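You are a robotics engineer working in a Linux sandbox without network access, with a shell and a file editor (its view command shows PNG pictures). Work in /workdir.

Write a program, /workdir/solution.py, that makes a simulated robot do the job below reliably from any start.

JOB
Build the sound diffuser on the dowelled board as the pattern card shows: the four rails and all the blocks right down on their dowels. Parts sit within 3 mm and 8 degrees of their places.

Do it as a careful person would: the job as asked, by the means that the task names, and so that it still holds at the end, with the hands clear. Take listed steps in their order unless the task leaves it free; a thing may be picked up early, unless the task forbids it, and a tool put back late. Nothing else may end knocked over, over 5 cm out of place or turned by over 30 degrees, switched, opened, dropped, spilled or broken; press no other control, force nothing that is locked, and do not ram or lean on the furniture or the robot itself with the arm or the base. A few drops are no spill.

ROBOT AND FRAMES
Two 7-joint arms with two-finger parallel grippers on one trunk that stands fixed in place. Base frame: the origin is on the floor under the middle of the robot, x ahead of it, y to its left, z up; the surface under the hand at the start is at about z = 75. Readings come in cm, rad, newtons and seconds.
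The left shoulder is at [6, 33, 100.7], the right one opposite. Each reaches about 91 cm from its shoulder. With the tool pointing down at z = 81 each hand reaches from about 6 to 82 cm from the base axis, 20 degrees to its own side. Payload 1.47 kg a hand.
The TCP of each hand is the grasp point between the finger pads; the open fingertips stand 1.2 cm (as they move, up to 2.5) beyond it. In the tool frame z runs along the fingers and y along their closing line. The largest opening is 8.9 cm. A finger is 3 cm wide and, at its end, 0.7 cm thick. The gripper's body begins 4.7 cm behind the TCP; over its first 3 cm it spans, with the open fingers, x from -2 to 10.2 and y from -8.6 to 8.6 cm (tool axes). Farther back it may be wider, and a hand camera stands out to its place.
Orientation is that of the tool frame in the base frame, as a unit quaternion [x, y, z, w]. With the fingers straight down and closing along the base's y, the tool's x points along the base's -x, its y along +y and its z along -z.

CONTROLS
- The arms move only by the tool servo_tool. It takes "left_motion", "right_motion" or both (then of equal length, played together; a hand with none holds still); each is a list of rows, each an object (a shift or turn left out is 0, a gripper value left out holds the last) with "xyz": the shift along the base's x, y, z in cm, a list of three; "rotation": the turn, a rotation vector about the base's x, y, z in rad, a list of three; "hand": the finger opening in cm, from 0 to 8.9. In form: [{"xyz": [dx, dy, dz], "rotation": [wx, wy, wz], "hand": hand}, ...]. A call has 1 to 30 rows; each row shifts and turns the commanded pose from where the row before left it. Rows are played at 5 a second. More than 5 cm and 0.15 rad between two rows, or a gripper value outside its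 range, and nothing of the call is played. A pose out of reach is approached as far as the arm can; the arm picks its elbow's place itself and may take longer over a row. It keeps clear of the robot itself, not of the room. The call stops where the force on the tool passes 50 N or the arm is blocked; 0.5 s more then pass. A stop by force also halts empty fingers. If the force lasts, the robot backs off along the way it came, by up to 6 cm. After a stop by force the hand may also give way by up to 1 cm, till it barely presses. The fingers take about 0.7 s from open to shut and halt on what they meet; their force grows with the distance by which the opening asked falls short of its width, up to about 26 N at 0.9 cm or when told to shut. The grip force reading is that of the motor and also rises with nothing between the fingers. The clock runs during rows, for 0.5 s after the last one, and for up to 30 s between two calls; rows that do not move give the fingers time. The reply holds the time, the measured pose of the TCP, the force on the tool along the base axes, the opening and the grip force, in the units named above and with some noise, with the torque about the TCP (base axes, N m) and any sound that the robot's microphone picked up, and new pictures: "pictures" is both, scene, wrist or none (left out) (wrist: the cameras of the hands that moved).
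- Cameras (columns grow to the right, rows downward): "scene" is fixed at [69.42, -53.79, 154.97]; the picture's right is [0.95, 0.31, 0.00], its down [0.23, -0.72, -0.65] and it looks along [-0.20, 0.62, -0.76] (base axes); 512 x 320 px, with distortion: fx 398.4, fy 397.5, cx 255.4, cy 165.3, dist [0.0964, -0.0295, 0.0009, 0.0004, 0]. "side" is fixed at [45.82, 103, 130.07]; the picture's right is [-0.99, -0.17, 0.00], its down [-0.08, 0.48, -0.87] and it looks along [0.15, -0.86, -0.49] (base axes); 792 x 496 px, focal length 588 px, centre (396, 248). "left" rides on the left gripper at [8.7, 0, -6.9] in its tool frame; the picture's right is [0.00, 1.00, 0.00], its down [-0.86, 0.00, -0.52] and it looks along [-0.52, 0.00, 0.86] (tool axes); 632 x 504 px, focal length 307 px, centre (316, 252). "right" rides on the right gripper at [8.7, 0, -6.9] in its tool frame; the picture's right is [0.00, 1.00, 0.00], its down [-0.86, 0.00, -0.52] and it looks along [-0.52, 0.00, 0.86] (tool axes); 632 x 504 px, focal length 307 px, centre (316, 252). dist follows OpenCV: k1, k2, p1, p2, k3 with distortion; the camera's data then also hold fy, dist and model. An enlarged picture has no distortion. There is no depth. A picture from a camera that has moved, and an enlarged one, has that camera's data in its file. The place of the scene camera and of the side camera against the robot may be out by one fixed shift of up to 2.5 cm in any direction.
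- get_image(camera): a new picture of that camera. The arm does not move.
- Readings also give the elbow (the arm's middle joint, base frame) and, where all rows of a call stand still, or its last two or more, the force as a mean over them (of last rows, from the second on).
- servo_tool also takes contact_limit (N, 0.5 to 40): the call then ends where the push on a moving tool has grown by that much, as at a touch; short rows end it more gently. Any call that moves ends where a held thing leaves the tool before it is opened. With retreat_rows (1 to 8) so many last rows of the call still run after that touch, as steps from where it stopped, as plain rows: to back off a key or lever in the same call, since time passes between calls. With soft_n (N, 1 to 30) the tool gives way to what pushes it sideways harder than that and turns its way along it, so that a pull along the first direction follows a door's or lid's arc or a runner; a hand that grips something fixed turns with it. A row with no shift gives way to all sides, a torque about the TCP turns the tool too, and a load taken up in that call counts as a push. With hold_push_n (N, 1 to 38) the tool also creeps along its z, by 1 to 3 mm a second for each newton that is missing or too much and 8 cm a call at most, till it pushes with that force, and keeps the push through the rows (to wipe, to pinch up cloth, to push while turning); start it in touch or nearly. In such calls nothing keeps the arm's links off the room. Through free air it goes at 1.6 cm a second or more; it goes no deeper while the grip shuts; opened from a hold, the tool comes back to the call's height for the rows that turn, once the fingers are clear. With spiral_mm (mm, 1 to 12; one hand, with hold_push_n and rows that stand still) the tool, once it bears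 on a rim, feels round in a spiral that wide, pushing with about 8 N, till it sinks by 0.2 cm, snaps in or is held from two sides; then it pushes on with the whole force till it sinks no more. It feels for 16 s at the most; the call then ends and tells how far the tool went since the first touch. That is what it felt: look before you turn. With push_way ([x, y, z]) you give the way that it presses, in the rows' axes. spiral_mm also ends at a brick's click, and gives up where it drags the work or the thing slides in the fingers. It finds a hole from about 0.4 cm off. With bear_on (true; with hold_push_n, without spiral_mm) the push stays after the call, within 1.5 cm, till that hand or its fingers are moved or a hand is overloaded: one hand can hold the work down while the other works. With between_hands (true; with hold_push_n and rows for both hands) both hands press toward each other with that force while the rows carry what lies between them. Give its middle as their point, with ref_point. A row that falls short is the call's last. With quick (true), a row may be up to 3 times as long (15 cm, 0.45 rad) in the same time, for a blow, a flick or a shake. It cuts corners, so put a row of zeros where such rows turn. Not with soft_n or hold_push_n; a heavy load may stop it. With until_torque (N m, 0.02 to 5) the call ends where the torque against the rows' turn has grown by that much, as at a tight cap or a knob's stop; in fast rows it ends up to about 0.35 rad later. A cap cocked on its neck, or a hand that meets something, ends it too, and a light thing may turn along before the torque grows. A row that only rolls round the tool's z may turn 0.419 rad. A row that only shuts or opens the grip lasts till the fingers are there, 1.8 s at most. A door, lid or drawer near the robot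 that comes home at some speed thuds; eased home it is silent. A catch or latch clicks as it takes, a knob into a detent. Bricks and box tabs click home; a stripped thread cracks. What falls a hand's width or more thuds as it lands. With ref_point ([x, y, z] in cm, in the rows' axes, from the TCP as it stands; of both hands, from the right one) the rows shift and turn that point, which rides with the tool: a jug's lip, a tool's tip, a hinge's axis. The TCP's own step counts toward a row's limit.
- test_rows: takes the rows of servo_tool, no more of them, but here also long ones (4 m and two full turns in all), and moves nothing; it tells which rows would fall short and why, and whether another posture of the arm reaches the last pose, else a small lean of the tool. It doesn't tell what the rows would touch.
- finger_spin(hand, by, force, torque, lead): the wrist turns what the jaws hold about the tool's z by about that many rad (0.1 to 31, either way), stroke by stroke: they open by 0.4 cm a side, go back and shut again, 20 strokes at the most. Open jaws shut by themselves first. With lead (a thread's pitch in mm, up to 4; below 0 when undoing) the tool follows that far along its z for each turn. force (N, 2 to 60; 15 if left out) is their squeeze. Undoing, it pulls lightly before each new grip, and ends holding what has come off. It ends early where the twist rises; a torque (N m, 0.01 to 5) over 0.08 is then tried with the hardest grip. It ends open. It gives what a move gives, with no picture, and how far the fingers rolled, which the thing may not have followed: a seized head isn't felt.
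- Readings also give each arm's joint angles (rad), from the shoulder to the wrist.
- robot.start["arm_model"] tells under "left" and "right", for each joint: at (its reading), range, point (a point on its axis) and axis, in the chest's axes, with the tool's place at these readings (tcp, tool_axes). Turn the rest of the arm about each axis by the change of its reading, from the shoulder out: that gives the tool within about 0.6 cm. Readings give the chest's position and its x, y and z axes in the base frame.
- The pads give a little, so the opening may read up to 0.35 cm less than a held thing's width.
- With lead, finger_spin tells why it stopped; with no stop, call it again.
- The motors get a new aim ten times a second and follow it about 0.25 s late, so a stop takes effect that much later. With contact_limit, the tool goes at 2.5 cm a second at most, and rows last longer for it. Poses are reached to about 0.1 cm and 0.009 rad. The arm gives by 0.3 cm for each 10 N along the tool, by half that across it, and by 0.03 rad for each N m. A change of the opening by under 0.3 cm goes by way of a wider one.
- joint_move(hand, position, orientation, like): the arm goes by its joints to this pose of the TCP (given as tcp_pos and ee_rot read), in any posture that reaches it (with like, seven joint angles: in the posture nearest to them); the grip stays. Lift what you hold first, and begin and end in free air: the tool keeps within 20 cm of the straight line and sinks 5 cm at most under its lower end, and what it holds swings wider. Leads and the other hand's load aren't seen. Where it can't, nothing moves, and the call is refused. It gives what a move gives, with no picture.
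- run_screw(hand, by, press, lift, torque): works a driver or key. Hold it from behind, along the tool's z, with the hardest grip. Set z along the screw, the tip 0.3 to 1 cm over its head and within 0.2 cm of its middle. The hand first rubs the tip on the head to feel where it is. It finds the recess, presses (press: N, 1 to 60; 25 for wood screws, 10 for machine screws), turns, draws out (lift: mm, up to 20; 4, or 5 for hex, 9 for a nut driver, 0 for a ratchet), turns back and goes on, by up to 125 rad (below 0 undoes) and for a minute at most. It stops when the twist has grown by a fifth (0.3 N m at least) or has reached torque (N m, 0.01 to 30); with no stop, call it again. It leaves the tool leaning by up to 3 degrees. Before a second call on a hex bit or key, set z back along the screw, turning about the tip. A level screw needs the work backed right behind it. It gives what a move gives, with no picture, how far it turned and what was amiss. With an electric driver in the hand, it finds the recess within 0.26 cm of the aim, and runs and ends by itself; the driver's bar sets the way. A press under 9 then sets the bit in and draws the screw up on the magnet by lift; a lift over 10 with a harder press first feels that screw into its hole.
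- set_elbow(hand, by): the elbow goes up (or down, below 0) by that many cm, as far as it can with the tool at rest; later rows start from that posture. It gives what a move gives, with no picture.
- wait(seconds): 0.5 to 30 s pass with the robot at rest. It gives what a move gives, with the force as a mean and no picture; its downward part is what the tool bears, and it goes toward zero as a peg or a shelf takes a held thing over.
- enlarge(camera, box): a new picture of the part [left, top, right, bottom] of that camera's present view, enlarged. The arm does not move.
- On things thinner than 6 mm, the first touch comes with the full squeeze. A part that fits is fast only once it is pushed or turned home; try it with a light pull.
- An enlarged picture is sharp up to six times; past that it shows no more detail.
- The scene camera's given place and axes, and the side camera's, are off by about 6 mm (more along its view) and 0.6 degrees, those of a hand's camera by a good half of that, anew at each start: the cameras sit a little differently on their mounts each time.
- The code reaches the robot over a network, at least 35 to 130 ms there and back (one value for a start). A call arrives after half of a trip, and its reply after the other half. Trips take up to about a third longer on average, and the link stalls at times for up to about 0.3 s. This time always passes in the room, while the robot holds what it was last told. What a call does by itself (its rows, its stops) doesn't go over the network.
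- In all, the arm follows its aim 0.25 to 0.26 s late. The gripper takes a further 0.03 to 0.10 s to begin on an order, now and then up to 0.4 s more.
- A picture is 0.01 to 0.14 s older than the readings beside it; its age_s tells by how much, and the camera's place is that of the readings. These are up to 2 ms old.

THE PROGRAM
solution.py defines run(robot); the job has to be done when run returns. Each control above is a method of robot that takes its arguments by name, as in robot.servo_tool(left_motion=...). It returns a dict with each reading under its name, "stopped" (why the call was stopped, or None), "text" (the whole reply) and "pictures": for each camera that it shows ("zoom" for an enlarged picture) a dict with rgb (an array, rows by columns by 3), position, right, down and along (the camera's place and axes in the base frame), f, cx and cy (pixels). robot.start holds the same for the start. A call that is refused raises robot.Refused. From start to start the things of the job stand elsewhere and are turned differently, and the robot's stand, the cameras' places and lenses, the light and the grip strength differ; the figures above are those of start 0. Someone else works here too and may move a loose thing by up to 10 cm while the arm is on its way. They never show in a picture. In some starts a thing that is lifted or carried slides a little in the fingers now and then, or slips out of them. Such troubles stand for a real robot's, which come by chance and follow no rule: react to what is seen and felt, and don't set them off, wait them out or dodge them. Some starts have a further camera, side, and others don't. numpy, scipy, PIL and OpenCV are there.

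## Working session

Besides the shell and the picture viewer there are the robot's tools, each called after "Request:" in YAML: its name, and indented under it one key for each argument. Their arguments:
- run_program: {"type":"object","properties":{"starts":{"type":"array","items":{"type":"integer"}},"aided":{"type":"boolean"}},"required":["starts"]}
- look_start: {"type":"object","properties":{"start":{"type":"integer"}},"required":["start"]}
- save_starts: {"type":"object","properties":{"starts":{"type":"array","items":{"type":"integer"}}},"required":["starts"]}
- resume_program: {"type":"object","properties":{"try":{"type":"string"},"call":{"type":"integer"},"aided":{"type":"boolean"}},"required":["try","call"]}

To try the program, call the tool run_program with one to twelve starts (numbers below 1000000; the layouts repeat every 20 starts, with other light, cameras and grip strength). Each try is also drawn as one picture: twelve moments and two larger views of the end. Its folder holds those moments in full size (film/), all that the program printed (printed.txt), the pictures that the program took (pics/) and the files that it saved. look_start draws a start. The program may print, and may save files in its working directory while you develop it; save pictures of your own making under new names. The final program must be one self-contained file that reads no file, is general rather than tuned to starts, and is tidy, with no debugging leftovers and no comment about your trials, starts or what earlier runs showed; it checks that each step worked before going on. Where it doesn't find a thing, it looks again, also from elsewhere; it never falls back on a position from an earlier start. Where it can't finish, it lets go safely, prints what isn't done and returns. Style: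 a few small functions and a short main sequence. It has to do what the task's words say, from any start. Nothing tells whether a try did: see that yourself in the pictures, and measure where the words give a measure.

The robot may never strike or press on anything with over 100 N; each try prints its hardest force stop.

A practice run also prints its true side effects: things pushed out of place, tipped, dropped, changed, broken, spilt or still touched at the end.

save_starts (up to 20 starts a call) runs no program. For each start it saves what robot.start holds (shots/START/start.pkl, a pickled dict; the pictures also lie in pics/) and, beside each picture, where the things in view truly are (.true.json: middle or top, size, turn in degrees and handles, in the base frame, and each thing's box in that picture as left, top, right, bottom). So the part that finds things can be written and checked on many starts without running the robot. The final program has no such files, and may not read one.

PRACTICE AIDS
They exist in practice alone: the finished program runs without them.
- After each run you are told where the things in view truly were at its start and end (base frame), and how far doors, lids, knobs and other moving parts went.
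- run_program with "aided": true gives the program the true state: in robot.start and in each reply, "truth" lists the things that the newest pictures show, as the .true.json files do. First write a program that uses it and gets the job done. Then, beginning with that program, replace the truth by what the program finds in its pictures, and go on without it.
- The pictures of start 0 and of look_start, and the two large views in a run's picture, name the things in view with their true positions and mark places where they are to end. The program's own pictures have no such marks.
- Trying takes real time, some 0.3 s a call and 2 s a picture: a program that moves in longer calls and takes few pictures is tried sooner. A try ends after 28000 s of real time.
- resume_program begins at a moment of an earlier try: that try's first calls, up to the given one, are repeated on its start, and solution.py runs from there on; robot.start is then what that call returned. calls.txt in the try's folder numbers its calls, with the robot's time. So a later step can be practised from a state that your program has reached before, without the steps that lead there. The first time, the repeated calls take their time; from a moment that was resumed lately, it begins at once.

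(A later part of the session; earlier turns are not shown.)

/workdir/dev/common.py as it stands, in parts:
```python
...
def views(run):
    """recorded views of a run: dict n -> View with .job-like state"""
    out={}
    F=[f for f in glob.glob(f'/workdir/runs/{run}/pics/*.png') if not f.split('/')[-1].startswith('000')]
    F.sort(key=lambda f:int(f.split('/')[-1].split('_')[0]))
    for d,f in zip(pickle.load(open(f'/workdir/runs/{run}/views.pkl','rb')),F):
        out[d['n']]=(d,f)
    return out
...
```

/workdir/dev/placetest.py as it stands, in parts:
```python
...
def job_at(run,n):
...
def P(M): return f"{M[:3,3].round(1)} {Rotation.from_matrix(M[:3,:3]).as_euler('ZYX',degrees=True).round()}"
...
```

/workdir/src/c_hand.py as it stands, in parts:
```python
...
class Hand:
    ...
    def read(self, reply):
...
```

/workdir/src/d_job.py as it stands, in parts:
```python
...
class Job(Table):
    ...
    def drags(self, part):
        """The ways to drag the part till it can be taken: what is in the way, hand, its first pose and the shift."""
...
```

```bash
cd /workdir && cat dev/placetest.py; cat dev/debug.py; cat dev/span.sh dev/ev.sh; ls runs | tail -30
```

```text
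exec(open('/workdir/dev/common.py').read())
import warnings;warnings.simplefilter('ignore')
def job_at(run,n):
    R=views(run);v=getview(R[n]);j=Job.__new__(Job);j.board=v.board;j.card=Box(v.d['card'],(21,19,9));j.loose=v.loose;j.failed=[]
    H=[]
    for side in 'left','right':
        h=Hand.__new__(Hand);h.side=side;h.sign=1 if side=='left' else -1;h.shoulder=np.array(SHOULDER)*(1,h.sign,1);h.load=None;h.can_follow=lambda *a:True;h.aim=h.pose=v.hand;H.append(h)
    j.builder,j.helper=H
    s=getview(R[[k for k in sorted(R) if R[k][0]['loose']][0]])
    j.room=Delaunay([c[:2] for t in (s.board,*s.loose) for c in t.corners()])
    return j
def P(M): return f"{M[:3,3].round(1)} {Rotation.from_matrix(M[:3,:3]).as_euler('ZYX',degrees=True).round()}"
def simulate(j,p):
    log=[];t=time.time()
    def pick(part,h,g):
        j.loose.remove(part);h.load,h.grip=part,g;h.aim=h.pose=part.pose@g;log.append(f'{h.side[0]}:{part.kind}');return True
    def set_down(h):
        pl=j.place_for(h);part=h.load;part.pose=pl.pose;part.was_set_down=True;h.load=None;j.loose.append(part);log[-1]+=f'>{part.centre[:2].round()}t{part.turns_from_upright()}'
    j.pick,j.set_down,j.drag=pick,set_down,lambda *a:(_ for _ in ()).throw(Trouble('drag'))
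    try:
        for k in range(10):
            if p.stands(): break
            j.move_aside(p)
    except Trouble as e: log.append(str(e))
    print('OK ' if p.stands() else 'BAD',f'{time.time()-t:.0f}s',' '.join(log),flush=True)
if __name__=='__main__':
  rng=np.random.default_rng(int(sys.argv[1]))
  for run in sys.argv[3:]:
    R=views(run);n=[k for k in sorted(R) if R[k][0]['loose']][0]
    j=job_at(run,n);kind=sys.argv[2]
    C=[p for p in j.loose if p.kind==kind];p=C[rng.integers(len(C))]
    p.pose=Part(kind,p.pose@twist(np.r_[0,0,0,(np.pi/2 if kind=='rail' else np.pi)*rng.choice([-1,1]),0,0])).flattened().pose
    print(run,p.centre.round(),end=' ');simulate(j,p)


# ================================================================ development hooks
import warnings; warnings.simplefilter('ignore')
import pickle as _pk, time as _tm, traceback as _tb, functools as _ft
_LOG=open('log.txt','w'); _T0=_tm.time(); _S={'t':0,'n':0,'truth':None,'job':None}; _V=[]
np.set_printoptions(suppress=True,linewidth=250,precision=2)
def _log(*a): print(f"[{_S['n']} t={_S['t']:.0f} r={_tm.time()-_T0:.0f}]",*a,file=_LOG,flush=True)
def _p(M): return f"{M[:3,3].round(2)} {Rotation.from_matrix(M[:3,:3]).as_euler('ZYX',degrees=True).round(1)}"
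def _d(a):
    if isinstance(a,Hand): return a.side
    if isinstance(a,Part): return f"{a.kind}@{_p(a.pose)}"
    if isinstance(a,Slot): return f"slot {a.kind} {a.pose[:2,3].round(1)}"
    if isinstance(a,np.ndarray) and a.shape==(4,4): return _p(a)
    if isinstance(a,(list,tuple,set)): return '('+', '.join(map(_d,a))+')' if len(a)<5 else f'[{len(a)}]'
    if isinstance(a,np.ndarray) and a.ndim==2: return ''
    if isinstance(a,float): return f'{a:.2f}'
    if isinstance(a,(View,Job,Box)): return type(a).__name__
    return str(a)
def _trace(cls,name,after=None):
    f=getattr(cls,name)
    def g(self,*a,**k):
        _log('>',name,*map(_d,a),k or '')
        r=f(self,*a,**k)
        if after: _log('<',name,after(self,r,*a))
        return r
    setattr(cls,name,g)
class _Robot:
    def __init__(s,r): s.r=r; s.start=r.start; s.Refused=r.Refused
    def __getattr__(s,name):
        f=getattr(s.r,name)
        def g(**k):
            r=f(**k); _S['n']+=1; _S['t']=r.get('time',_S['t'])
            if r.get('truth'): _S['truth']=r['truth']
            if r.get('stopped'): _log('   STOP',r['stopped'].replace('the force on the tool changed by as much as was asked; the commanded pose now lies on the row\'s line, as far along as the tool got','touch'))
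            for key in r:
                if 'sound' in key: _log('   NOTE',key,r[key])
            return r
        return g
_move=Hand.move
def _mv(self,target,*a,**k):
    try: return _move(self,target,*a,**k)
    finally:
        e=self.pose@inverse(target)
        _log('  move',self.side[0],_p(target),'err',(self.pose[:3,3]-target[:3,3]).round(2),np.degrees(rotation_of(e).as_rotvec()).round(2),'F',self.force,'o',self.opening,'q',self.joints[4:].round(),round(self.wrist_for(target)),'st',round(self.stretch(target)),k.get('contact_limit',''))
Hand.move=_mv
_look=Hand.look
def _lk(self):
    v=_look(self); j=_S['job']; v.n=_S['n']
    _V.append(dict(n=v.n,side=self.side,pose=self.pose,opening=self.opening,mount=self.mount,given=v.given,truth=_S['truth'],
        board=j.board and (j.board.pose,[(s.kind,s.filled) for s in j.board.slots]),card=j.card and j.card.pose,loose=[(p.kind,p.pose) for p in j.loose],load=self.load and (self.load.kind,self.grip)))
    _log('  look',self.side); return v
Hand.look=_lk
_fit=fit
def fit(body,views,*a,**k):
    p=body.pose; q=_fit(body,views,*a,**k)
    if len(views)==1 and (q<.5 or 'spans' in k): _log('   fit',body.kind,f'{q:.2f}',_p(body.pose),'moved',_p(inverse(p)@body.pose))
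    return q
_fl=fit_load
def fit_load(part,hp,view,others):
    g=inverse(hp)@part.pose; q=_fl(part,hp,view,others); L=inverse(hp)@part.pose
    _log('   load',f'{q:.2f}','in hand',L[:3,3].round(2),'slid',(L-g)[:3,3].round(2),np.degrees(rotation_of(L@inverse(g)).as_rotvec()).round(1)); return q
_rf=refine
def refine(body,views,others,moves,spans):
    q=_rf(body,views,others,moves,spans)
    if len(moves)==3 and spans[0]==0.05: _log('   seated',body.kind,f'{q:.2f} dz {body.centre[2]-body.half[2]-76.8:.2f}')
    return q
_cd=Job.candidates
def _cand(self,kind,views,spot):
    C=list(_cd(self,kind,views,spot))
    if spot is not None: _log('   cands',kind,[f'{q:.2f}{p.centre.round(1)}{p.pose[2,:3].round(2)}' for q,p in sorted(C,key=lambda c:-c[0])[:3]])
    return C
Job.candidates=_cand
_lt=lightness_of_top
def lightness_of_top(part,views,others):
    r=_lt(part,views,others)
    if r<.88 and r!=NO_HOLE: _log('   HOLE',f'{r:.2f}',len(views),_d(part))
    return r
_pf=Job.place_for
def _plf(self,hand):
    r=_pf(self,hand); _log('   place',_d(r),'hand',_p(r.pose@hand.grip)); return r
Job.place_for=_plf
_cf=Hand.can_follow
def _cfo(self,a,b,c):
    r=_cf(self,a,b,c)
    if not r: _log('  move cannot',_p(c))
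    return r
Hand.can_follow=_cfo
_trace(Hand,'untangle',lambda s,r:s.joints.round())
_DROP=float('DROPP'); _R=np.random.default_rng()
_play=Hand.play
def _pl(self,rows,**o):
    if self.load and self.load.kind in ('DROPK' or SIZES) and len(rows)>3 and not o and _S.get('drops',0)<DROPN and _R.random()<_DROP:
        _S['drops']=_S.get('drops',0)+1
        k=_R.integers(len(rows)*2//3 if rows[0]['xyz'][2]>1 else 1,len(rows)); w=_R.normal(0,1,3)*(1,1,0); w*=_R.uniform(0,.1)/np.linalg.norm(w)
        _log('INJECT',self.load.kind,k,len(rows))
        _play(self,rows[:k]+[{'xyz':[0,0,0],'rotation':w.tolist()}]*3+[{'hand':7.},{'xyz':[0,0,0]},{'xyz':[0,0,0]}])
        _play(self,[{'hand':0.,'rotation':(-w).tolist()}]+[{'rotation':(-w).tolist()}]*2+[{'xyz':[0,0,0]}]*3)
        self.aim=self.pose.copy(); self.check_load()
    return _play(self,rows,**o)
Hand.play=_pl
_trace(Job,'lower',lambda s,r,pose,e,a:f'{r} high {s.builder.pose[2,3]-pose[2,3]:.2f} entry {e} off {(s.builder.pose@inverse(s.builder.grip)@[0,0,-s.builder.load.half[2],1]-pose@inverse(s.builder.grip)@[0,0,-s.builder.load.half[2],1])[:2]} turn {np.degrees(rotation_of(s.builder.pose@inverse(pose)).as_rotvec()).round(1)} aside {a[:2]}')
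for _n in 'pick drag set_down move_aside seat recover look_around find_board'.split(): _trace(Job,_n)
_trace(Job,'calibrate',lambda s,r,h,*a:_p(h.mount)+' board '+_p(s.board.pose))
_trace(Job,'take_stock',lambda s,r,*a:' '.join(f'{p.kind}{p.centre.round(1)}{p.pose[2,:3].round(2)}' for p in s.loose if not p.stands())+str([s.missing(k) for k in SIZES]))
_trace(Job,'find_pattern',lambda s,r:''.join(x.kind[0] for x in s.board.slots))
_init=Job.__init__
def _in(self,robot): _S['job']=self; _init(self,robot)
Job.__init__=_in
_ti=Trouble.__init__
def _tr(self,*a): _log('!!! TROUBLE',*a); _ti(self,*a)
Trouble.__init__=_tr
_run=run
def run(robot):
    try: _run(_Robot(robot))
    except Exception: _log(_tb.format_exc()); print(_tb.format_exc()[-600:])
    finally:
        _log('end'); _pk.dump(_V,open('views.pkl','wb')); _LOG.close()
grep -v "look left\|look right\|> take_stock${X}" runs/$1/log.txt | sed 's/  */ /g; s/ r=[0-9]*//; s/\[ /[/g; s/ \]/]/g' | awk -F'[][ ]' "(\$2>=$2 && \$2<=$3)" | sed 's/ t=[0-9]*//; s/ q \[.*st [0-9]*//' | cut -c1-${W:-160}
# events only
for r in "$@"; do echo "== $r: $(grep -c 'seated' runs/$r/log.txt) seated, $(grep -c 'lower False' runs/$r/log.txt) misses, $(grep -c '> set_down' runs/$r/log.txt) set-downs, $(tail -1 runs/$r/log.txt)"
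grep "TROUBLE\|INJECT\|HOLE\|cands\|NOTE\|Error\|STOP" runs/$r/log.txt | grep -v "touch$\|held thing left" | sed 's/  */ /g; s/ r=[0-9]*//; s/ t=[0-9]*//; s/\[ /[/g; s/ \]/]/g; s/!!! TROUBLE/!/' | cut -c1-${W:-130}; done
017_start1
018_start1
019_start24
019_start25
019_start27
019_start33
020_start28
020_start29
020_start31
020_start32
020_start34
020_start36
021_start37
021_start38
021_start40
021_start41
021_start42
021_start43
021_start46
021_start50
021_start55
021_start59
021_start68
021_start89
022_start41
022_start43
022_start63
022_start72
022_start78
022_start94
```

```bash
cd /workdir && W=150 bash dev/ev.sh 022_start63 | tail -60
```

```text
== 022_start63: 3 seated, 0 misses, 5 set-downs, [295 t=891 r=1663] end
[58] INJECT rail 7 9
[61] ! the rail part slipped out of the fingers [56.78 42.43 88.56]
[72] cands rail ['0.95[56.9 36. 76.3][0. 0. 1.]', '0.92[57.1 38.8 75.8][0. 1. 0.]', '0.92[57.1 38.8 75.8][0. 1. 0.]']
[88] cands rail ['0.97[56.9 36. 76.3][0. 0. 1.]', '0.89[57.2 41.3 75.8][0. 1. 0.]', '0.88[57.2 41.3 75.8][0. 1. 0.]']
[113] INJECT rail 14 18
[116] ! the rail part slipped out of the fingers [53.58 39.97 94.63]
[126] cands rail ['0.98[56.9 36. 76.3][0. 0. 1.]', '0.98[56.9 36. 76.3][0. 0. 1.]', '0.96[58.1 46. 76.3][0. 0. 1.]']
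[133] INJECT rail 8 15
[136] ! the rail part slipped out of the fingers [50.78 33.23 92.81]
[146] cands rail ['0.92[56.9 36. 76.3][0. 0. 1.]', '0.89[59.3 4.1 76.3][0. 0. 1.]', '0.79[51.9 31.1 79.5][0.17 -0.95 0.26]']
[234] ! no hand gets at the rail part [56.98 35.92 76.3] 2
[244] cands rail ['0.96[56.9 36. 76.3][0. 0. 1.]', '0.96[56.9 36. 76.3][0. 0. 1.]', '0.95[56.9 36. 76.3][0. 0. 1.]']
[244] ! no hand gets at the rail part [56.87 36. 76.3] 2
[254] cands rail ['0.97[56.9 36. 76.3][0. 0. 1.]', '0.96[56.9 36. 76.3][0. 0. 1.]', '0.96[56.9 36. 76.3][0. 0. 1.]']
[254] ! no hand gets at the rail part [56.86 35.98 76.3] 2
[264] cands rail ['0.98[56.9 36. 76.3][0. 0. 1.]', '0.95[56.9 36. 76.3][0. 0. 1.]', '0.63[57. 36. 77.8][0.26 0.03 0.97]']
[264] ! no hand gets at the rail part [56.86 35.99 76.3] 2
[274] cands rail ['0.95[56.9 36. 76.3][0. 0. 1.]', '0.95[56.9 36. 76.3][0. 0. 1.]', '0.67[57. 36. 77.1][0.12 0.02 0.99]']
[274] ! no hand gets at the rail part [56.87 35.99 76.3] 2
[284] cands rail ['0.98[56.9 36. 76.3][0. 0. 1.]', '0.97[56.9 36. 76.3][0. 0. 1.]', '0.97[56.9 36. 76.3][0. 0. 1.]']
[284] ! no hand gets at the rail part [56.86 35.98 76.3] 2
[294] cands rail ['0.98[56.9 36. 76.3][0. 0. 1.]', '0.96[56.9 36. 76.3][0. 0. 1.]', '0.96[56.9 36. 76.3][0. 0. 1.]']
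[294] ! no hand gets at the rail part [56.85 36. 76.3] 2
```

```bash
cd /workdir && X='\|  move \|STOP' bash dev/span.sh 022_start63 45 236 | grep -v "fit \|load " | cut -c1-170 | head -120; python3 dev/mo.py 1 2 1 022_start63:238,022_start63:240,022_start63:242,022_start63:244 2>&1 | tail -3; cat dev/mo.py
```

```text
[49] < lower True high -0.08 entry 1.7 off [0.05 -0.04] turn [0.1 0. 0.1] aside [0. 0.]
[52] seated rail 0.95 dz -0.03
[52] > pick rail@[56.83 42.45 76.3] [4.9 0. 0.] left [0. 0. 1.8] [180. 0. 0.] 
[58] > seat slot rail [-9.5 -0.8] [0. 0. 0.] [180. 0. 0.] 
[58] INJECT rail 7 9
[61] !!! TROUBLE the rail part slipped out of the fingers [56.78 42.43 88.56]
[61] > recover ([56.78 42.43 88.56]) 
[61] > look_around [56.78 42.43 88.56] 
[72] cands rail ['0.95[56.9 36. 76.3][0. 0. 1.]', '0.92[57.1 38.8 75.8][0. 1. 0.]', '0.92[57.1 38.8 75.8][0. 1. 0.]']
[72] < take_stock rail[57.1 38.8 75.8][0. 1. 0.][0, 0, 0, 0, 0]
[72] > move_aside rail@[57.13 38.85 75.8] [-1.8 0. 90.] 
[72] > drag left [57.13 38.85 79.03] [88.2 0. 0.] [0.08 2.5 0.] 
[78] > look_around [57.23 41.19 92.16] 
[88] cands rail ['0.97[56.9 36. 76.3][0. 0. 1.]', '0.89[57.2 41.3 75.8][0. 1. 0.]', '0.88[57.2 41.3 75.8][0. 1. 0.]']
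[88] < take_stock rail[57.2 41.3 75.8][0. 1. 0.][0, 0, 0, 0, 0]
[88] > move_aside rail@[57.22 41.3 75.8] [0.8 0. 90.] 
[88] > pick rail@[57.22 41.3 75.8] [0.8 0. 90.] left [-3.95 2. 0.] [180. 0. 90.] 
[94] > set_down left 
[95] place rail@[53.32 9.69 84.4] [90.8 90. 0.] hand [51.36 9.67 88.35] [-179.2 -89.5 -180.]
[103] > move_aside rail@[53.42 9.8 84.4] [90.7 90. 0.] 
[103] > pick rail@[53.42 9.8 84.4] [90.7 90. 0.] left [-2.71 0. 1.86] [0. -15. 0.] 
[104] > untangle 
[105] < untangle [28. -24. -19. 121. -8. 83. 12.]
[111] > set_down left 
[112] place rail@[53.32 45.69 76.3] [135.5 0. 0.] hand [55.18 43.86 78.11] [135.5 -15.1 -0.]
[113] INJECT rail 14 18
[116] !!! TROUBLE the rail part slipped out of the fingers [53.58 39.97 94.63]
[116] > recover ([53.58 39.97 94.63]) 
[116] > look_around [53.58 39.97 94.63] 
[126] cands rail ['0.98[56.9 36. 76.3][0. 0. 1.]', '0.98[56.9 36. 76.3][0. 0. 1.]', '0.96[58.1 46. 76.3][0. 0. 1.]']
[126] < take_stock [0, 0, 0, 0, 0]
[126] > pick rail@[58.05 46.02 76.3] [-13.8 0. 0.] left [0. 0. 1.8] [180. 0. 0.] 
[132] > seat slot rail [-9.5 -0.8] [0. 0. 0.] [180. 0. 0.] 
[133] INJECT rail 8 15
[136] !!! TROUBLE the rail part slipped out of the fingers [50.78 33.23 92.81]
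[136] > recover ([50.78 33.23 92.81]) 
[136] > look_around [50.78 33.23 92.81] 
[146] cands rail ['0.92[56.9 36. 76.3][0. 0. 1.]', '0.89[59.3 4.1 76.3][0. 0. 1.]', '0.79[51.9 31.1 79.5][0.17 -0.95 0.26]']
[146] < take_stock rail[51.9 31.1 79.5][0.17 -0.95 0.26][0, 0, 0, 0, 0]
[146] > move_aside rail@[51.92 31.09 79.51] [34.1 -10. -75.] 
[146] > pick rail@[51.92 31.09 79.51] [34.1 -10. -75.] left [4.26 -1.96 0.] [15. 0. 90.] 
[153] > set_down left 
[154] place rail@[51.85 48.68 84.4] [-8.7 -90. 0.] hand [51.53 46.59 88.75] [81.3 -75. 0.]
[162] > move_aside rail@[51.78 48.7 84.4] [-8.9 -90. 0.] 
[162] > pick rail@[51.78 48.7 84.4] [-8.9 -90. 0.] left [2.71 0. 1.86] [180. -15. 0.] 
[163] > untangle 
[164] < untangle [27. -24. -17. 120. -7. 83. 12.]
[170] > set_down left 
[171] place rail@[57.85 9.68 76.3] [-8.9 0. 0.] hand [60.5 9.27 78.02] [171.1 -15. -0.]
[179] > pick rail@[57.9 9.66 76.3] [-9.1 0. 0.] left [0. 0. 1.8] [180. 0. 0.] 
[185] > seat slot rail [-9.5 -0.8] [0. 0. 0.] [180. 0. 0.] 
[190] > lower [45.41 23.36 79.9] [-87.4 -0.3 0.1] 2.60 [0.01 -0.12 0.] 
[195] < lower True high -0.06 entry 2.6 off [0.11 0.04] turn [0.2 0. -0.2] aside [0.01 -0.12]
[198] seated rail 0.91 dz -0.13
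[198] > move_aside teal@[60.58 -3.79 80.] [-2.6 0. 0.] 
[198] > pick teal@[60.58 -3.79 80.] [-2.6 0. 0.] right [0. 0. 4.2] [90. 0. 0.] 
[205] > set_down right 
[206] place teal@[45.82 8.27 80.] [-0.9 0. 0.] hand [45.82 8.17 84.1] [89.1 -0.2 0.]
[214] > pick rail@[59.35 3.88 76.3] [3. 0. 0.] left [0. 0. 1.8] [0. 0. 0.] 
[221] > seat slot rail [9.5 0.8] [0. 0. 0.] [0. 0. 0.] 
[226] > lower [64.38 25.78 80.01] [92.7 -0.2 0.1] 2.60 [0.12 0.01 0.] 
[231] < lower True high -0.04 entry 2.6 off [-0.04 -0.02] turn [-0. -0.2 0.] aside [0.12 0.01]
[234] seated rail 0.91 dz -0.05
[234] > move_aside rail@[56.98 35.92 76.3] [2.5 0. 0.] 
[234] !!! TROUBLE no hand gets at the rail part [56.98 35.92 76.3] 2
[234] > recover ([56.98 35.92 76.3]) 
[234] > look_around [56.98 35.92 76.3] 
    run,ns=a.split(':')
    ^^^^^^
ValueError: too many values to unpack (expected 2)
exec(open('/workdir/dev/common.py').read())
ims=[];C={}
sc=float(sys.argv[1]);cols=int(sys.argv[2]);over=sys.argv[3]=='1'
for a in sys.argv[4:]:
    run,ns=a.split(':')
    R=views(run)
    for n in ns.split(','):
        v=getview(R[int(n)]);im=draw(v,v.things if over else [],scale=1)
        im=cv2.resize(im,None,fx=sc,fy=sc,interpolation=cv2.INTER_AREA if sc<1 else cv2.INTER_CUBIC)
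        cv2.putText(im,run[4:]+':'+n,(5,16),0,.55,(255,255,0),2);ims.append(im)
save(ims,cols)
```

```bash
cd /workdir && X='\|  move \|STOP' bash dev/span.sh 022_start63 0 52 | cut -c1-200; ls runs/022_start63; python3 dev/mo.py 1 2 1 022_start63:236,238,240,242
```

```text
[0] > find_board 
[3] fit board 0.47 [55.14 24.7 75.9] [2.5 0. 0.] moved [0.13 -0.31 0.] [-0.5 0. 0.]
[3] fit board 0.20 [32.43 24.39 75.9] [0. 0. 0.] moved [0.03 -0.01 0.] [0. 0. 0.]
[3] fit board 0.24 [32.43 28.03 75.9] [0.1 0. 0.] moved [0.03 0.03 0.] [0.1 0. 0.]
[5] fit board 0.14 [57.33 25.61 75.9] [-0.2 0. 0.] moved [-0.07 0.41 0.] [-0.2 0. 0.]
[5] fit board 0.21 [57.34 30.05 75.9] [-0.1 0. 0.] moved [-0.06 -0.15 0.] [-0.1 0. 0.]
[13] > calibrate left (View, View, View, View) 
[13] < calibrate [0.16 -0.15 1.] [0. -0.1 -0.4] board [54.84 24.71 75.9] [2.4 0. 0.]
[13] > find_pattern 
[15] < find_pattern rrrrctcotobcbcotobtb
[32] > calibrate right (View, View, View, View) 
[32] < calibrate [0.02 -0.06 -0.] [-0. -0.2 -0.] board [54.84 24.71 75.9] [2.4 0. 0.]
[32] < take_stock [0, 0, 0, 0, 0]
[32] > recover () 
[32] > pick rail@[62.79 9.25 76.3] [2.9 0. 0.] left [0. 0. 1.8] [180. 0. 0.] 
[36] fit rail 0.95 [62.87 9.25 76.3] [3.1 0. 0.] moved [0.08 -0.01 0.] [0.2 0. 0.]
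[39] > seat slot rail [-0.8 9.5] [0. 0. 0.] [180. 0. 0.] 
[42] fit board 0.97 [54.84 24.71 75.9] [2.4 0. 0.] moved [0. 0. 0.] [-0. 0. 0.]
[42] load 0.81 in hand [-0.05 -0.01 -2.] slid [-0.01 -0.01 -0.1] [-0.1 -0.4 -0.1]
[44] fit board 0.95 [54.92 24.71 75.9] [2.4 0. 0.] moved [0.08 -0. 0.] [0. 0. 0.]
[44] load 0.83 in hand [-0.13 0. -1.97] slid [-0.08 0.01 0.03] [-0. 0.2 0.]
[44] > lower [53.59 34.17 80.07] [-177.5 0. 0.1] 1.70 [0. 0. 0.] 
[49] < lower True high -0.08 entry 1.7 off [0.05 -0.04] turn [0.1 0. 0.1] aside [0. 0.]
[52] seated rail 0.95 dz -0.03
[52] > pick rail@[56.83 42.45 76.3] [4.9 0. 0.] left [0. 0. 1.8] [180. 0. 0.] 
calls.txt
film
film.png
log.txt
pics
printed.txt
solution.py
views.pkl
```

View /workdir/pics/a.png

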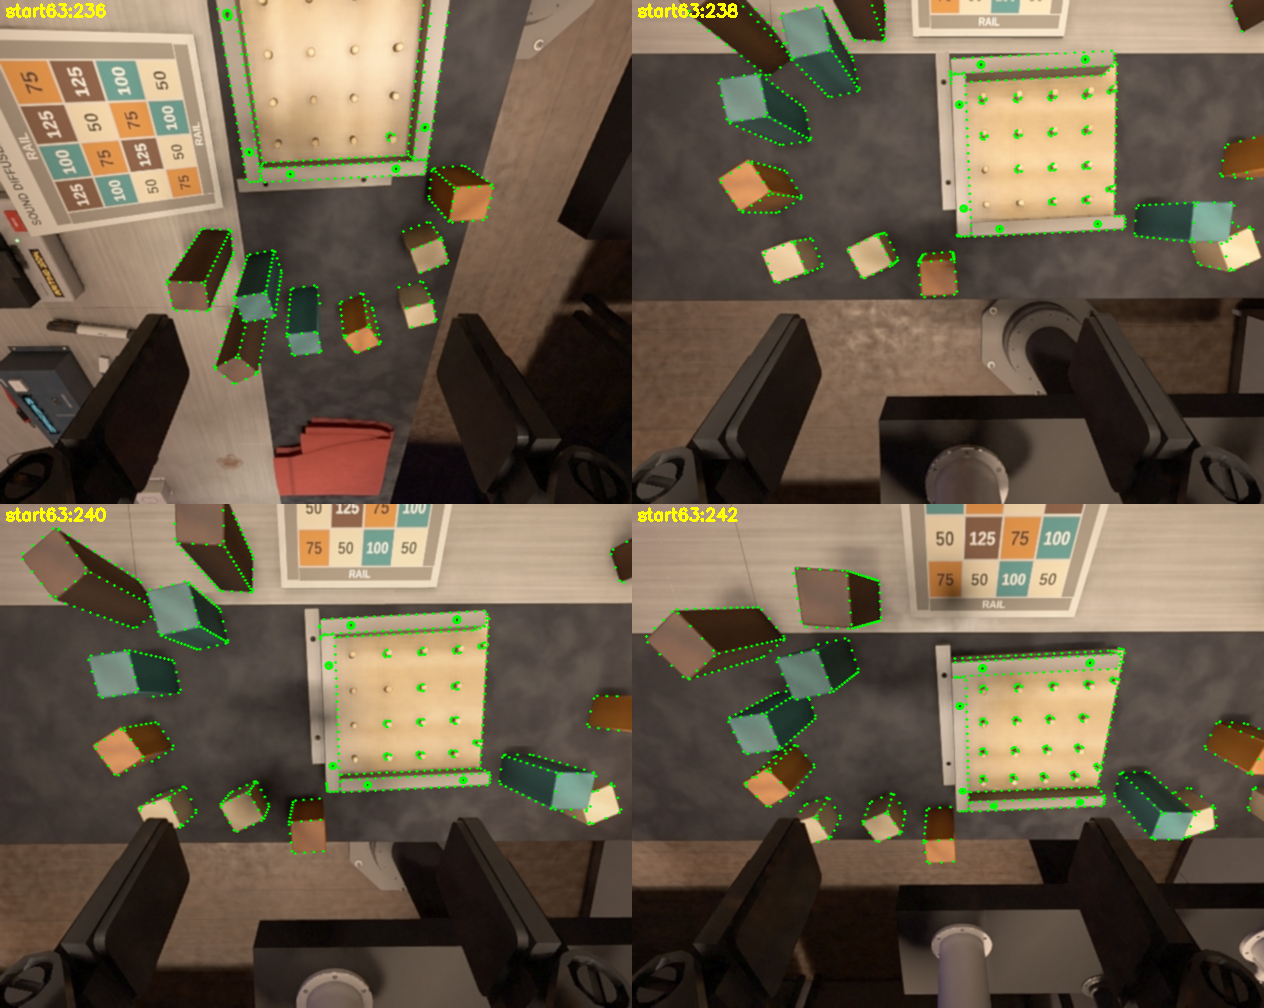

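```bash
cd /workdir && cat > dev/t63.py <<'EOF'
exec(open('/workdir/dev/placetest.py').read().split("if __name__")[0])
R=views('022_start63')
for n in sorted(R):
    if 30<n<75:
        print(n,[ (k,P(p)) for k,p in R[n][0]['loose'] if k=='rail'])
j=job_at('022_start63',233 if 233 in R else 234)
print([(p.kind,P(p.pose)) for p in j.loose])
print(P(j.board.pose),[s.filled for s in j.board.slots[:4]])
p=[p for p in j.loose if p.kind=='rail'][0]
for d in j.drags(p):
    print([getattr(b,'kind','card') for b in d[0]],d[1].side,P(d[2]),d[3].round(1))
EOF
python3 dev/t63.py
```

```text
32 []
36 [('rail', '[56.8 37.8 76.3] [-0.  0.  0.]'), ('rail', '[56.8 42.5 76.3] [5. 0. 0.]'), ('rail', '[62.8  9.3 76.3] [3. 0. 0.]'), ('rail', '[59.4  4.  76.3] [3. 0. 0.]')]
42 [('rail', '[56.8 37.8 76.3] [-0.  0.  0.]'), ('rail', '[56.8 42.5 76.3] [5. 0. 0.]'), ('rail', '[59.4  4.  76.3] [3. 0. 0.]')]
44 [('rail', '[56.8 37.8 76.3] [-0.  0.  0.]'), ('rail', '[56.8 42.5 76.3] [5. 0. 0.]'), ('rail', '[59.4  4.  76.3] [3. 0. 0.]')]
52 [('rail', '[56.8 37.8 76.3] [-0.  0.  0.]'), ('rail', '[56.8 42.5 76.3] [5. 0. 0.]'), ('rail', '[59.4  4.  76.3] [3. 0. 0.]')]
55 [('rail', '[56.8 37.8 76.3] [-0.  0.  0.]'), ('rail', '[56.8 42.5 76.3] [5. 0. 0.]'), ('rail', '[59.4  4.  76.3] [3. 0. 0.]')]
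64 [('rail', '[56.8 37.8 76.3] [-0.  0.  0.]'), ('rail', '[59.4  4.  76.3] [3. 0. 0.]')]
66 [('rail', '[56.8 37.8 76.3] [-0.  0.  0.]'), ('rail', '[59.4  4.  76.3] [3. 0. 0.]')]
68 [('rail', '[56.8 37.8 76.3] [-0.  0.  0.]'), ('rail', '[59.4  4.  76.3] [3. 0. 0.]')]
70 [('rail', '[56.8 37.8 76.3] [-0.  0.  0.]'), ('rail', '[59.4  4.  76.3] [3. 0. 0.]')]
72 [('rail', '[56.8 37.8 76.3] [-0.  0.  0.]'), ('rail', '[59.4  4.  76.3] [3. 0. 0.]')]
[('orange', '[53.7 -3.  78.8] [-5.  0.  0.]'), ('orange', '[50.1 58.1 78.8] [30.  0.  0.]'), ('orange', '[39.6 37.  78.8] [5. 0. 0.]'), ('brown', '[72.4 -2.8 81.2] [29.  0.  0.]'), ('teal', '[58.5 56.  80. ] [8. 0. 0.]'), ('cream', '[41.8 45.3 77.5] [24.  0.  0.]'), ('cream', '[41.2 55.7 77.5] [19.  0.  0.]'), ('cream', '[ 43.5 -13.3  77.5] [12.  0.  0.]'), ('orange', '[ 51.4 -12.5  78.8] [27.  0.  0.]'), ('brown', '[71.  45.6 81.2] [-3.  0.  0.]'), ('cream', '[42.5 -0.1 77.5] [25.  0.  0.]'), ('teal', '[64.5 49.5 80. ] [11.  0.  0.]'), ('brown', '[79.2 -7.7 81.2] [-1.  0.  0.]'), ('teal', '[ 59.9 -10.4  80. ] [-42.   0.   0.]'), ('brown', '[67.5 58.2 81.2] [32.  0.  0.]'), ('rail', '[57.  35.9 76.3] [2. 0. 0.]'), ('teal', '[45.9  8.1 80. ] [-0.  0.  0.]')]
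[54.8 24.7 75.9] [2. 0. 0.] [True, np.True_, np.True_, False]
['board'] left [57.  35.9 80. ] [-178.    0.    0.] [-0.1  2.5  0. ]
['board'] left [57.  35.9 80. ] [-88.   0.   0.] [-0.1  2.5  0. ]
['board'] left [57.  35.9 80. ] [92.  0.  0.] [-0.1  2.5  0. ]
['board', 'card'] left [57.  35.9 80. ] [-178.    0.    0.] [3.4 3.7 0. ]
['board', 'card'] left [57.  35.9 80. ] [-88.   0.   0.] [3.4 3.7 0. ]
['board', 'card'] left [57.  35.9 80. ] [92.  0.  0.] [3.4 3.7 0. ]
['board'] left [57.  35.9 80. ] [-178.    0.    0.] [-0.2  5.   0. ]
['board'] left [57.  35.9 80. ] [-88.   0.   0.] [-0.2  5.   0. ]
['board'] left [57.  35.9 80. ] [92.  0.  0.] [-0.2  5.   0. ]
['board'] left [57.  35.9 80. ] [-178.    0.    0.] [-3.7  3.4  0. ]
['board'] left [57.  35.9 80. ] [-88.   0.   0.] [-3.7  3.4  0. ]
['board'] left [57.  35.9 80. ] [92.  0.  0.] [-3.7  3.4  0. ]
['orange', 'board'] left [57.  35.9 80. ] [-178.    0.    0.] [-9.  -0.4  0. ]
['orange', 'board'] left [57.  35.9 80. ] [-88.   0.   0.] [-9.  -0.4  0. ]
['orange', 'board'] left [57.  35.9 80. ] [92.  0.  0.] [-9.  -0.4  0. ]
['brown', 'teal', 'board', 'card'] left [57.  35.9 80. ] [-178.    0.    0.] [6.1 6.6 0. ]
['board', 'brown', 'card'] left [57.  35.9 80. ] [-88.   0.   0.] [6.1 6.6 0. ]
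['board', 'brown', 'card'] left [57.  35.9 80. ] [92.  0.  0.] [6.1 6.6 0. ]
['board'] left [57.  35.9 80. ] [-178.    0.    0.] [-0.4  9.   0. ]
['board'] left [57.  35.9 80. ] [-88.   0.   0.] [-0.4  9.   0. ]
['board'] left [57.  35.9 80. ] [92.  0.  0.] [-0.4  9.   0. ]
['board'] left [57.  35.9 80. ] [-178.    0.    0.] [-6.6  6.1  0. ]
['board'] left [57.  35.9 80. ] [-88.   0.   0.] [-6.6  6.1  0. ]
['board'] left [57.  35.9 80. ] [92.  0.  0.] [-6.6  6.1  0. ]
```

```bash
cd /workdir && grep -c "slipped out" runs/02[01]_*/log.txt | tr '\n' ' '; echo; X='\|STOP' bash dev/span.sh 022_start78 95 135 | grep -v "fit \|load \|  move [lr]\| move [lr]" | cut -c1-170; echo; X='\|STOP' bash dev/span.sh 022_start94 110 150 | grep -v "fit \|load \| move [lr]" | cut -c1-170
```

```text
runs/020_start28/log.txt:0 runs/020_start29/log.txt:2 runs/020_start31/log.txt:0 runs/020_start32/log.txt:0 runs/020_start34/log.txt:0 runs/020_start36/log.txt:3 runs/021_start37/log.txt:1 runs/021_start38/log.txt:0 runs/021_start40/log.txt:0 runs/021_start41/log.txt:0 runs/021_start42/log.txt:0 runs/021_start43/log.txt:1 runs/021_start46/log.txt:2 runs/021_start50/log.txt:0 runs/021_start55/log.txt:0 runs/021_start59/log.txt:0 runs/021_start68/log.txt:4 runs/021_start89/log.txt:0 
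[103] < take_stock rail[42.7 2.1 75.8][0. 1. 0.][0, 0, 0, 0, 0]
[103] > move_aside rail@[42.7 2.08 75.8] [177.3 0. 90.] 
[103] > drag left [42.7 2.08 79.03] [177.3 0. 0.] [-0.12 -2.5 0.] 
[110] > look_around [42.56 0. 92.15] 
[120] < take_stock rail[42.7 2.1 75.8][0. 1. 0.][0, 0, 0, 0, 0]
[120] > move_aside rail@[42.7 2.08 75.8] [177.3 0. 90.] 
[120] !!! TROUBLE no hand gets at the rail part [42.7 2.08 75.8] 2
[120] > recover ([42.7 2.08 75.8]) 
[120] > look_around [42.7 2.08 75.8] 
[130] cands rail ['0.99[38.8 28.3 76.3][0. 0. 1.]', '0.99[38.8 28.3 76.3][0. 0. 1.]', '0.98[38.5 34.4 76.3][0. 0. 1.]']
[130] < take_stock rail[36.9 -2.2 75.8][0. 1. 0.][0, 0, 0, 0, 0]
[130] > move_aside rail@[36.94 -2.24 75.8] [-13.6 0. 90.] 
[130] > pick rail@[36.94 -2.24 75.8] [-13.6 0. 90.] left [-3.95 2. 0.] [0. 0. -90.] 

[119] < take_stock rail[42.7 6.1 75.8][0. 1. 0.][0, 0, 0, 0, 0]
[119] > move_aside rail@[42.72 6.13 75.8] [-176.3 0. 90.] 
[119] > drag left [42.72 6.13 79.03] [-176.3 0. 0.] [0.16 -2.49 0.] 
[124] > look_around [42.87 6.17 92.24] 
[134] < take_stock rail[42.7 6.1 75.8][0. 1. 0.][0, 0, 0, 0, 0]
[134] > move_aside rail@[42.72 6.13 75.8] [-176.3 0. 90.] 
[134] !!! TROUBLE no hand gets at the rail part [42.72 6.13 75.8] 2
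[134] > recover ([42.72 6.13 75.8]) 
[134] > look_around [42.72 6.13 75.8] 
[144] cands rail ['0.97[46.9 32.7 76.3][0. 0. 1.]', '0.97[46.9 32.7 76.3][0. 0. 1.]', '0.97[46.9 32.7 76.3][0. 0. 1.]']
[144] < take_stock rail[43.2 1.5 75.8][0. 1. 0.][0, 0, 0, 0, 0]
[144] > move_aside rail@[43.2 1.52 75.8] [4.1 0. 90.] 
[144] > move_aside cream@[31.88 -3.35 77.5] [21.5 0. 0.] (rail@[43.2 1.52 75.8] [4.1 0. 90.]) 
[144] > pick cream@[31.88 -3.35 77.5] [21.5 0. 0.] left [0. 0. 1.7] [180. 0. 0.] 
[150] > set_down left 
```

```bash
cd /workdir && W=200 bash dev/span.sh 022_start94 190 240 | grep -v "fit \|load " | cut -c1-200; grep -n "^\[20[5-9]\|^\[21[0-2]" runs/022_start94/log.txt | grep "move" | cut -c1-260
```

```text
[190] move l [34.44 4.58 108.] [180. 25. 0.] err [0.05 0.03 -0.16] [-0.47 -0.18 0.01] F [-0.6 0.2 0.9] o 8.88 
[192] move l [36.88 4.58 108.] [180. 20. 0.] err [-0.01 -0.05 -0.07] [-0.32 -0.15 -0.17] F [-0.1 0.1 0.3] o 8.88 
[194] move l [48.88 4.58 108.] [180. 5. 0.] err [0.03 -0.02 -0.11] [-0.11 -0.04 -0.12] F [-0.2 -0.6 -0.1] o 8.88 
[196] move l [42.88 8.58 108.] [-90. 0. 0.] err [0.02 0.03 -0.01] [-0.08 -0.41 0.16] F [-0.2 0.1 0.3] o 8.88 
[197] cands rail ['0.97[46.9 32.7 76.3][0. 0. 1.]', '0.97[46.9 32.7 76.3][0. 0. 1.]', '0.96[46.9 32.7 76.3][0. 0. 1.]']
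[197] < take_stock rail[38.7 2.8 75.8][0. 1. 0.][0, 0, 0, 0, 0]
[197] > move_aside rail@[38.66 2.8 75.8] [-170.9 0. 90.] 
[197] > pick rail@[38.66 2.8 75.8] [-170.9 0. 90.] left [-3.95 2. 0.] [0. 0. -90.] 
[199] move l [42.56 3.42 92.18] [-170.9 0. 0.] err [-0.19 0.05 -0.02] [-0.11 -0.01 0.11] F [1. -0.4 -0.4] o 8.88 
[201] move l [42.55 3.39 82.3] [-171. 0. 0.] err [0.09 0.06 0.02] [0. 0. 0.27] F [0.1 0.1 -0.2] o 3.37 6
[202] move l [42.55 3.39 77.8] [-171. 0. 0.] err [0.06 -0.02 0.03] [0. 0. 0.27] F [0.1 0.2 -0.1] o 3.37 6
[203] > set_down left 
[204] place rail@[29.65 -3.63 84.4] [9.3 90. 0.] hand [29.32 -1.63 88.39] [99.3 89.9 0.]
[205] move l [42.58 3.38 91.86] [-171. 0. 0.] err [0.01 -0.14 0.1] [-0.11 -0.12 0.16] F [0.5 0.7 0.3] o 2.6 
[206] move l [29.32 -1.63 98.77] [99.3 89.9 0.] err [-0.11 -0.1 -0.09] [-0.17 0.03 0.06] F [0. -0.7 -0.2] o 2.6 
[208] STOP stopped in row 6 (left hand): the arm was blocked (forearm on something outside); the commanded pose is now the measured one
[208] move l [29.35 -1.38 89.37] [117.4 89.3 18.2] err [0.06 -0.03 0.22] [0.08 -0.88 -0.46] F [0.2 0.1 -0.9] o 2.6 6
[208] !!! TROUBLE the hand met something on its way [29.41 -1.41 89.59]
[208] > recover ([29.41 -1.41 89.59]) 
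[208] > set_down left 
[209] move cannot [42.86 5.26 88.17] [162. 89.3 18.2]
[210] place rail@[35.65 -3.63 84.4] [8.8 90. 0.] hand [35.37 -1.38 88.17] [117. 89.3 18.2]
[211] move l [29.41 -1.41 98.18] [117.4 89.3 18.2] err [0.04 -0.02 -0.01] [0.02 -0.83 -0.4] F [-0.4 0.1 -1.] o 2.6 
[212] move l [35.37 -1.38 98.18] [117. 89.3 18.2] err [0.03 0.01 0.1] [0.18 -0.76 -0.46] F [-0.3 -0.2 -0.5] o 2.6 
[214] STOP stopped in row 4 (left hand): the arm was blocked (forearm on something outside); the commanded pose is now the measured one
[214] move l [35.31 -1.16 89.47] [114.1 87.4 15.5] err [-0.16 -0.19 3.77] [-0.58 -2.33 -0.86] F [0.3 0.7 0.2] o 2.6 6
[214] !!! TROUBLE the hand met something on its way [35.15 -1.35 93.24]
[214] > recover ([29.41 -1.41 89.59], [35.15 -1.35 93.24]) 
[214] > set_down left 
[215] move cannot [42.68 5.41 88.27] [158.3 87.4 15.5]
[216] move cannot [39.68 5.41 88.27] [158.3 87.4 15.5]
[217] move cannot [39.68 2.41 88.27] [158.3 87.4 15.5]
[218] place rail@[31.15 -6.63 84.4] [8. 90. 0.] hand [30.85 -4.15 88.27] [113.3 87.4 15.5]
[219] move l [35.15 -1.35 97.88] [53.2 87.8 -44.7] err [0.03 0.16 -0.07] [-0.01 0.11 0.12] F [0.1 0.7 -0.3] o 2.6 
[220] move l [30.85 -4.15 97.86] [113.3 87.4 15.5] err [-0.04 -0.03 -0.1] [-0.03 0.18 -0.02] F [-0.3 -0.9 0.4] o 2.6 
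[222] STOP stopped in row 5 (left hand): the arm was blocked (forearm on something outside); the commanded pose is now the measured one
[222] move l [30.86 -4.16 89.46] [113.5 87.5 15.7] err [-0.19 -0. 1.26] [0.15 -1.01 -0.19] F [1.1 0. -1.] o 2.6 6
[222] !!! TROUBLE the hand met something on its way [30.67 -4.16 90.72]
[222] > recover ([29.41 -1.41 89.59], [35.15 -1.35 93.24], [30.67 -4.16 90.72]) 
[222] > set_down left 
[223] move cannot [42.7 5.42 88.26] [158.3 87.5 15.7]
[224] move cannot [39.7 5.42 88.26] [158.3 87.5 15.7]
[225] move cannot [39.7 2.42 88.26] [158.3 87.5 15.7]
[226] place rail@[50.65 42.87 84.4] [142.8 90. 0.] hand [49.1 40.92 88.26] [-111.7 87.5 15.7]
[227] move l [30.67 -4.16 102.84] [113.5 87.5 15.7] err [0.24 0.15 0.05] [0.2 -0.83 -0.02] F [0.9 1.6 -0.8] o 2.6 
[228] move l [49.1 40.92 102.84] [-111.7 87.5 15.7] err [-0.18 0.06 0.02] [0.47 0.85 -0.] F [0.7 -0.2 -0.6] o 2.6 
[230] move l [49.19 40.97 89.47] [-112.7 87.5 14.6] err [-0.06 -0.14 0.] [0.41 0.82 -0.04] F [-0.4 0.4 -0.8] o 2.6 6
[231] STOP stopped in row 7 (left hand): touch
[231] move l [49.19 40.97 87.47] [-112.7 87.5 14.6] err [0.13 -0.02 1.] [0.48 0.68 -0.18] F [-0.5 -0.7 0.1] o 2.6 4
[233] move l [49.32 40.95 104.22] [-112.7 87.5 14.6] err [0.21 0.01 0.15] [0.34 0.79 -0.11] F [-0.3 -0.3 -0.7] o 3.39 
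[234] > look_around [50.74 42.88 84.4] 
[235] move l [49.42 40.96 110.29] [-112.7 87.5 14.6] err [-0.04 0.05 0.16] [0.34 0.79 -0.11] F [0.2 0.3 -0.5] o 3.39 
[235] > untangle 
[236] < untangle [43. -27. -29. 120. -13. 84. 17.]
[237] move l [50.74 38.88 108.] [90. 0. 0.] err [-0.02 0.09 0.07] [-0.32 0.32 -0.16] F [0.5 0.5 -0.2] o 8.83 
[239] move l [35.74 42.88 108.] [180. 25. 0.] err [-0.08 -0.04 -0.03] [-0.02 -0.29 0.11] F [0.1 -1.2 -0.1] o 8.83 
266:[205 t=558 r=951]   move l [42.58  3.38 91.86] [-171.    0.    0.] err [ 0.01 -0.14  0.1 ] [-0.11 -0.12  0.16] F [0.5 0.7 0.3] o 2.6 q [ 6. 56. 44.] 48 st 43 
267:[206 t=562 r=958]   move l [29.32 -1.63 98.77] [99.3 89.9  0. ] err [-0.11 -0.1  -0.09] [-0.17  0.03  0.06] F [ 0.  -0.7 -0.2] o 2.6 q [-175.    6.   77.] -25 st 17 
271:[208 t=567 r=968]   move l [29.35 -1.38 89.37] [117.4  89.3  18.2] err [ 0.06 -0.03  0.22] [ 0.08 -0.88 -0.46] F [ 0.2  0.1 -0.9] o 2.6 q [-176.    0.   53.] -25 st 18 6
275:[209 t=567 r=973]   move cannot [42.86  5.26 88.17] [162.   89.3  18.2]
277:[211 t=571 r=977]   move l [29.41 -1.41 98.18] [117.4  89.3  18.2] err [ 0.04 -0.02 -0.01] [ 0.02 -0.83 -0.4 ] F [-0.4  0.1 -1. ] o 2.6 q [-157.    6.   48.] -25 st 17 
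278:[212 t=572 r=979]   move l [35.37 -1.38 98.18] [117.   89.3  18.2] err [0.03 0.01 0.1 ] [ 0.18 -0.76 -0.46] F [-0.3 -0.2 -0.5] o 2.6 q [-150.   -2.   47.] -32 st 21 
```

```bash
cd /workdir && W=200 bash dev/span.sh 022_start78 88 121 | cut -c1-200; echo; W=200 bash dev/span.sh 022_start94 105 125 | cut -c1-200; python3 dev/mo.py 0.66 3 1 022_start78:97,103,114,118 022_start94:113,119,128,132,134
```

```text
[89] move l [42.61 2.07 80.03] [-2.7 0. 0.] err [0.06 -0.18 0.11] [0. 0. 0.03] F [0.9 0.9 -0.6] o 0.0 4
[90] STOP stopped in row 11 (left hand): touch
[90] move l [42.61 2.07 78.03] [-2.7 0. 0.] err [-0.04 0.21 0.43] [0. 0. 0.03] F [0.2 -0.1 -1.] o 0.0 2
[92] move l [42.65 -0.16 92.] [-2.6 0. 0.] err [-0.1 -0.22 -0.38] [-0.11 0. -0.] F [-0.3 -0.5 0.4] o 0.0 
[92] > look_around [42.55 -0.38 91.62] 
[93] move l [28. 50. 108.] [90. 0. 0.] err [-0.04 0.03 0.38] [-0.08 -0.08 -0.16] F [-1. -0.4 0.] o 8.83 
[94] move r [42.55 -4.38 108.] [90. 0. 0.] err [-0.04 0.17 -0.04] [0. 0. -0.65] F [0.3 -1. -0.6] o 8.88 
[96] move r [34.44 -0.38 108.] [180. 25. 0.] err [-0.08 0.15 -0.14] [0.05 0.04 -0.22] F [0. 0.1 0.2] o 8.88 
[98] move r [36.55 -0.38 108.] [180. 20. 0.] err [0.09 -0.01 0.] [0.4 -0.15 -0.28] F [-0.3 0.8 1.] o 8.88 
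[100] move r [48.55 -0.38 108.] [180. 5. 0.] err [0.04 0.01 -0.26] [0.01 0.07 -0.23] F [-1.5 0.5 -0.9] o 8.88 
[102] move r [42.55 3.62 108.] [-90. 0. 0.] err [-0.06 0.02 0.05] [-0.08 0.24 -0.32] F [-0.4 0.4 -0.7] o 8.88 
[103] < take_stock rail[42.7 2.1 75.8][0. 1. 0.][0, 0, 0, 0, 0]
[103] > move_aside rail@[42.7 2.08 75.8] [177.3 0. 90.] 
[103] > drag left [42.7 2.08 79.03] [177.3 0. 0.] [-0.12 -2.5 0.] 
[104] move r [28. -50. 108.] [-90. 0. 0.] err [-0.04 -0.31 0.32] [-0. 0.16 -0.49] F [0.8 0.4 -0.5] o 8.88 
[105] move l [42.7 2.08 92.] [177.3 0. 0.] err [0.12 -0.14 -0.13] [0.11 -0. -0.09] F [0. 0. 0.5] o 8.83 
[107] move l [42.7 2.08 80.03] [177.3 0. 0.] err [-0.05 -0.13 0.23] [0.11 -0. -0.09] F [-0.3 -0.3 0.] o 0.0 4
[108] STOP stopped in row 10 (left hand): touch
[108] move l [42.7 2.08 78.03] [177.3 0. 0.] err [-0.03 0.23 0.42] [0.11 -0. -0.09] F [-0.3 -0.2 -0.1] o 0.0 2
[110] move l [42.75 -0.08 92.01] [177.3 -0. -0.2] err [-0.19 0.08 0.14] [-0.23 -0.11 -0.] F [-0.6 0.1 0.1] o 0.0 
[110] > look_around [42.56 0. 92.15] 
[111] move l [42.56 -4. 108.] [90. 0. 0.] err [-0.1 0.08 -0.14] [0. 0. -0.08] F [-0.6 0.4 0.2] o 8.83 
[113] move l [34.44 0. 108.] [180. 25. 0.] err [0.08 -0.04 0.07] [-0.36 0.04 0.04] F [-0.6 0.7 0.1] o 8.83 
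[115] move l [36.56 0. 108.] [180. 20. 0.] err [0.1 -0.18 0.08] [-0.34 0.3 -0.06] F [0. -0.5 -1.1] o 8.83 
[117] move l [48.56 0. 108.] [180. 5. 0.] err [0.3 0.13 -0.03] [-0.11 0.3 -0.] F [-0.8 -0.2 -0.6] o 8.83 
[119] move l [42.56 4. 108.] [-90. 0. 0.] err [-0.16 -0.15 -0.1] [-0.16 -0.32 0.08] F [0.1 -0.5 0.3] o 8.83 
[120] < take_stock rail[42.7 2.1 75.8][0. 1. 0.][0, 0, 0, 0, 0]
[120] > move_aside rail@[42.7 2.08 75.8] [177.3 0. 90.] 
[120] !!! TROUBLE no hand gets at the rail part [42.7 2.08 75.8] 2
[120] > recover ([42.7 2.08 75.8]) 
[120] > look_around [42.7 2.08 75.8] 
[121] move l [42.7 -1.92 108.] [90. 0. 0.] err [0.08 0.15 -0.16] [-0.08 0.24 -0.16] F [1. 1.2 0.1] o 8.83 

[105] move l [42.72 6.13 92.18] [93.7 0. 0.] err [-0.12 0.1 -0.06] [-0.01 0.16 -0.18] F [-0.4 0.2 -0.4] o 8.88 
[107] move l [42.72 6.13 80.03] [93.7 0. 0.] err [0.08 0.01 0.03] [0.08 0.08 -0.18] F [0.3 -0.1 -1.5] o 0.0 4
[108] move l [42.72 6.13 78.03] [93.7 0. 0.] err [0.04 0.05 0.1] [-0.01 0.16 -0.18] F [-0.5 0. -0.2] o 0.0 2
[109] move l [42.74 6.15 92.18] [93.7 0. 0.] err [-0.05 -0.11 0.06] [0. 0. -0.18] F [0.1 -0.2 0.5] o 0.0 
[109] > look_around [42.69 6.04 92.24] 
[110] move l [42.69 2.04 108.] [90. 0. 0.] err [0.09 -0.11 0.07] [-0.08 0.24 0.16] F [-0.3 -0.4 0.5] o 8.88 
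[112] move l [34.44 6.04 108.] [180. 25. 0.] err [0. 0.09 -0.02] [-0.02 0.04 0.11] F [0. 0. -0.1] o 8.88 
[114] move l [36.69 6.04 108.] [180. 20. 0.] err [0.05 0. -0.01] [-0. -0.04 0.] F [-0.1 1. 0.] o 8.88 
[116] move l [48.69 6.04 108.] [180. 5. 0.] err [0.02 -0.04 0.07] [-0. -0.04 0.] F [0.7 -0.3 -0.1] o 8.88 
[118] move l [42.69 10.04 108.] [-90. 0. 0.] err [0.05 0.1 0.19] [-0.16 0. -0.16] F [0.2 0.8 0.] o 8.88 
[119] < take_stock rail[42.7 6.1 75.8][0. 1. 0.][0, 0, 0, 0, 0]
[119] > move_aside rail@[42.72 6.13 75.8] [-176.3 0. 90.] 
[119] > drag left [42.72 6.13 79.03] [-176.3 0. 0.] [0.16 -2.49 0.] 
[120] move l [42.72 6.13 92.18] [-176.3 0. 0.] err [-0.05 -0.05 -0.05] [0.11 0.12 -0.12] F [-0.4 0.6 -0.3] o 8.88 
[122] move l [42.72 6.13 80.03] [-176.3 0. 0.] err [-0.1 0.02 -0.09] [0.11 0.12 0.] F [-0.5 0.3 -0.3] o 0.0 4
[123] move l [42.72 6.13 78.03] [-176.3 0. 0.] err [-0.01 0.08 -0.02] [0.23 0.12 0.] F [0.3 0. 0.7] o 0.0 2
[124] move l [42.71 6.17 92.18] [-176.3 0. 0.] err [0.16 0. 0.06] [0.11 0. 0.] F [0. 0.8 -0.2] o 0.0 
[124] > look_around [42.87 6.17 92.24] 
[125] move l [42.87 2.17 108.] [90. 0. 0.] err [-0.03 0.05 -0.09] [0.16 -0. 0.] F [0.2 0.1 -0.2] o 8.89 
```

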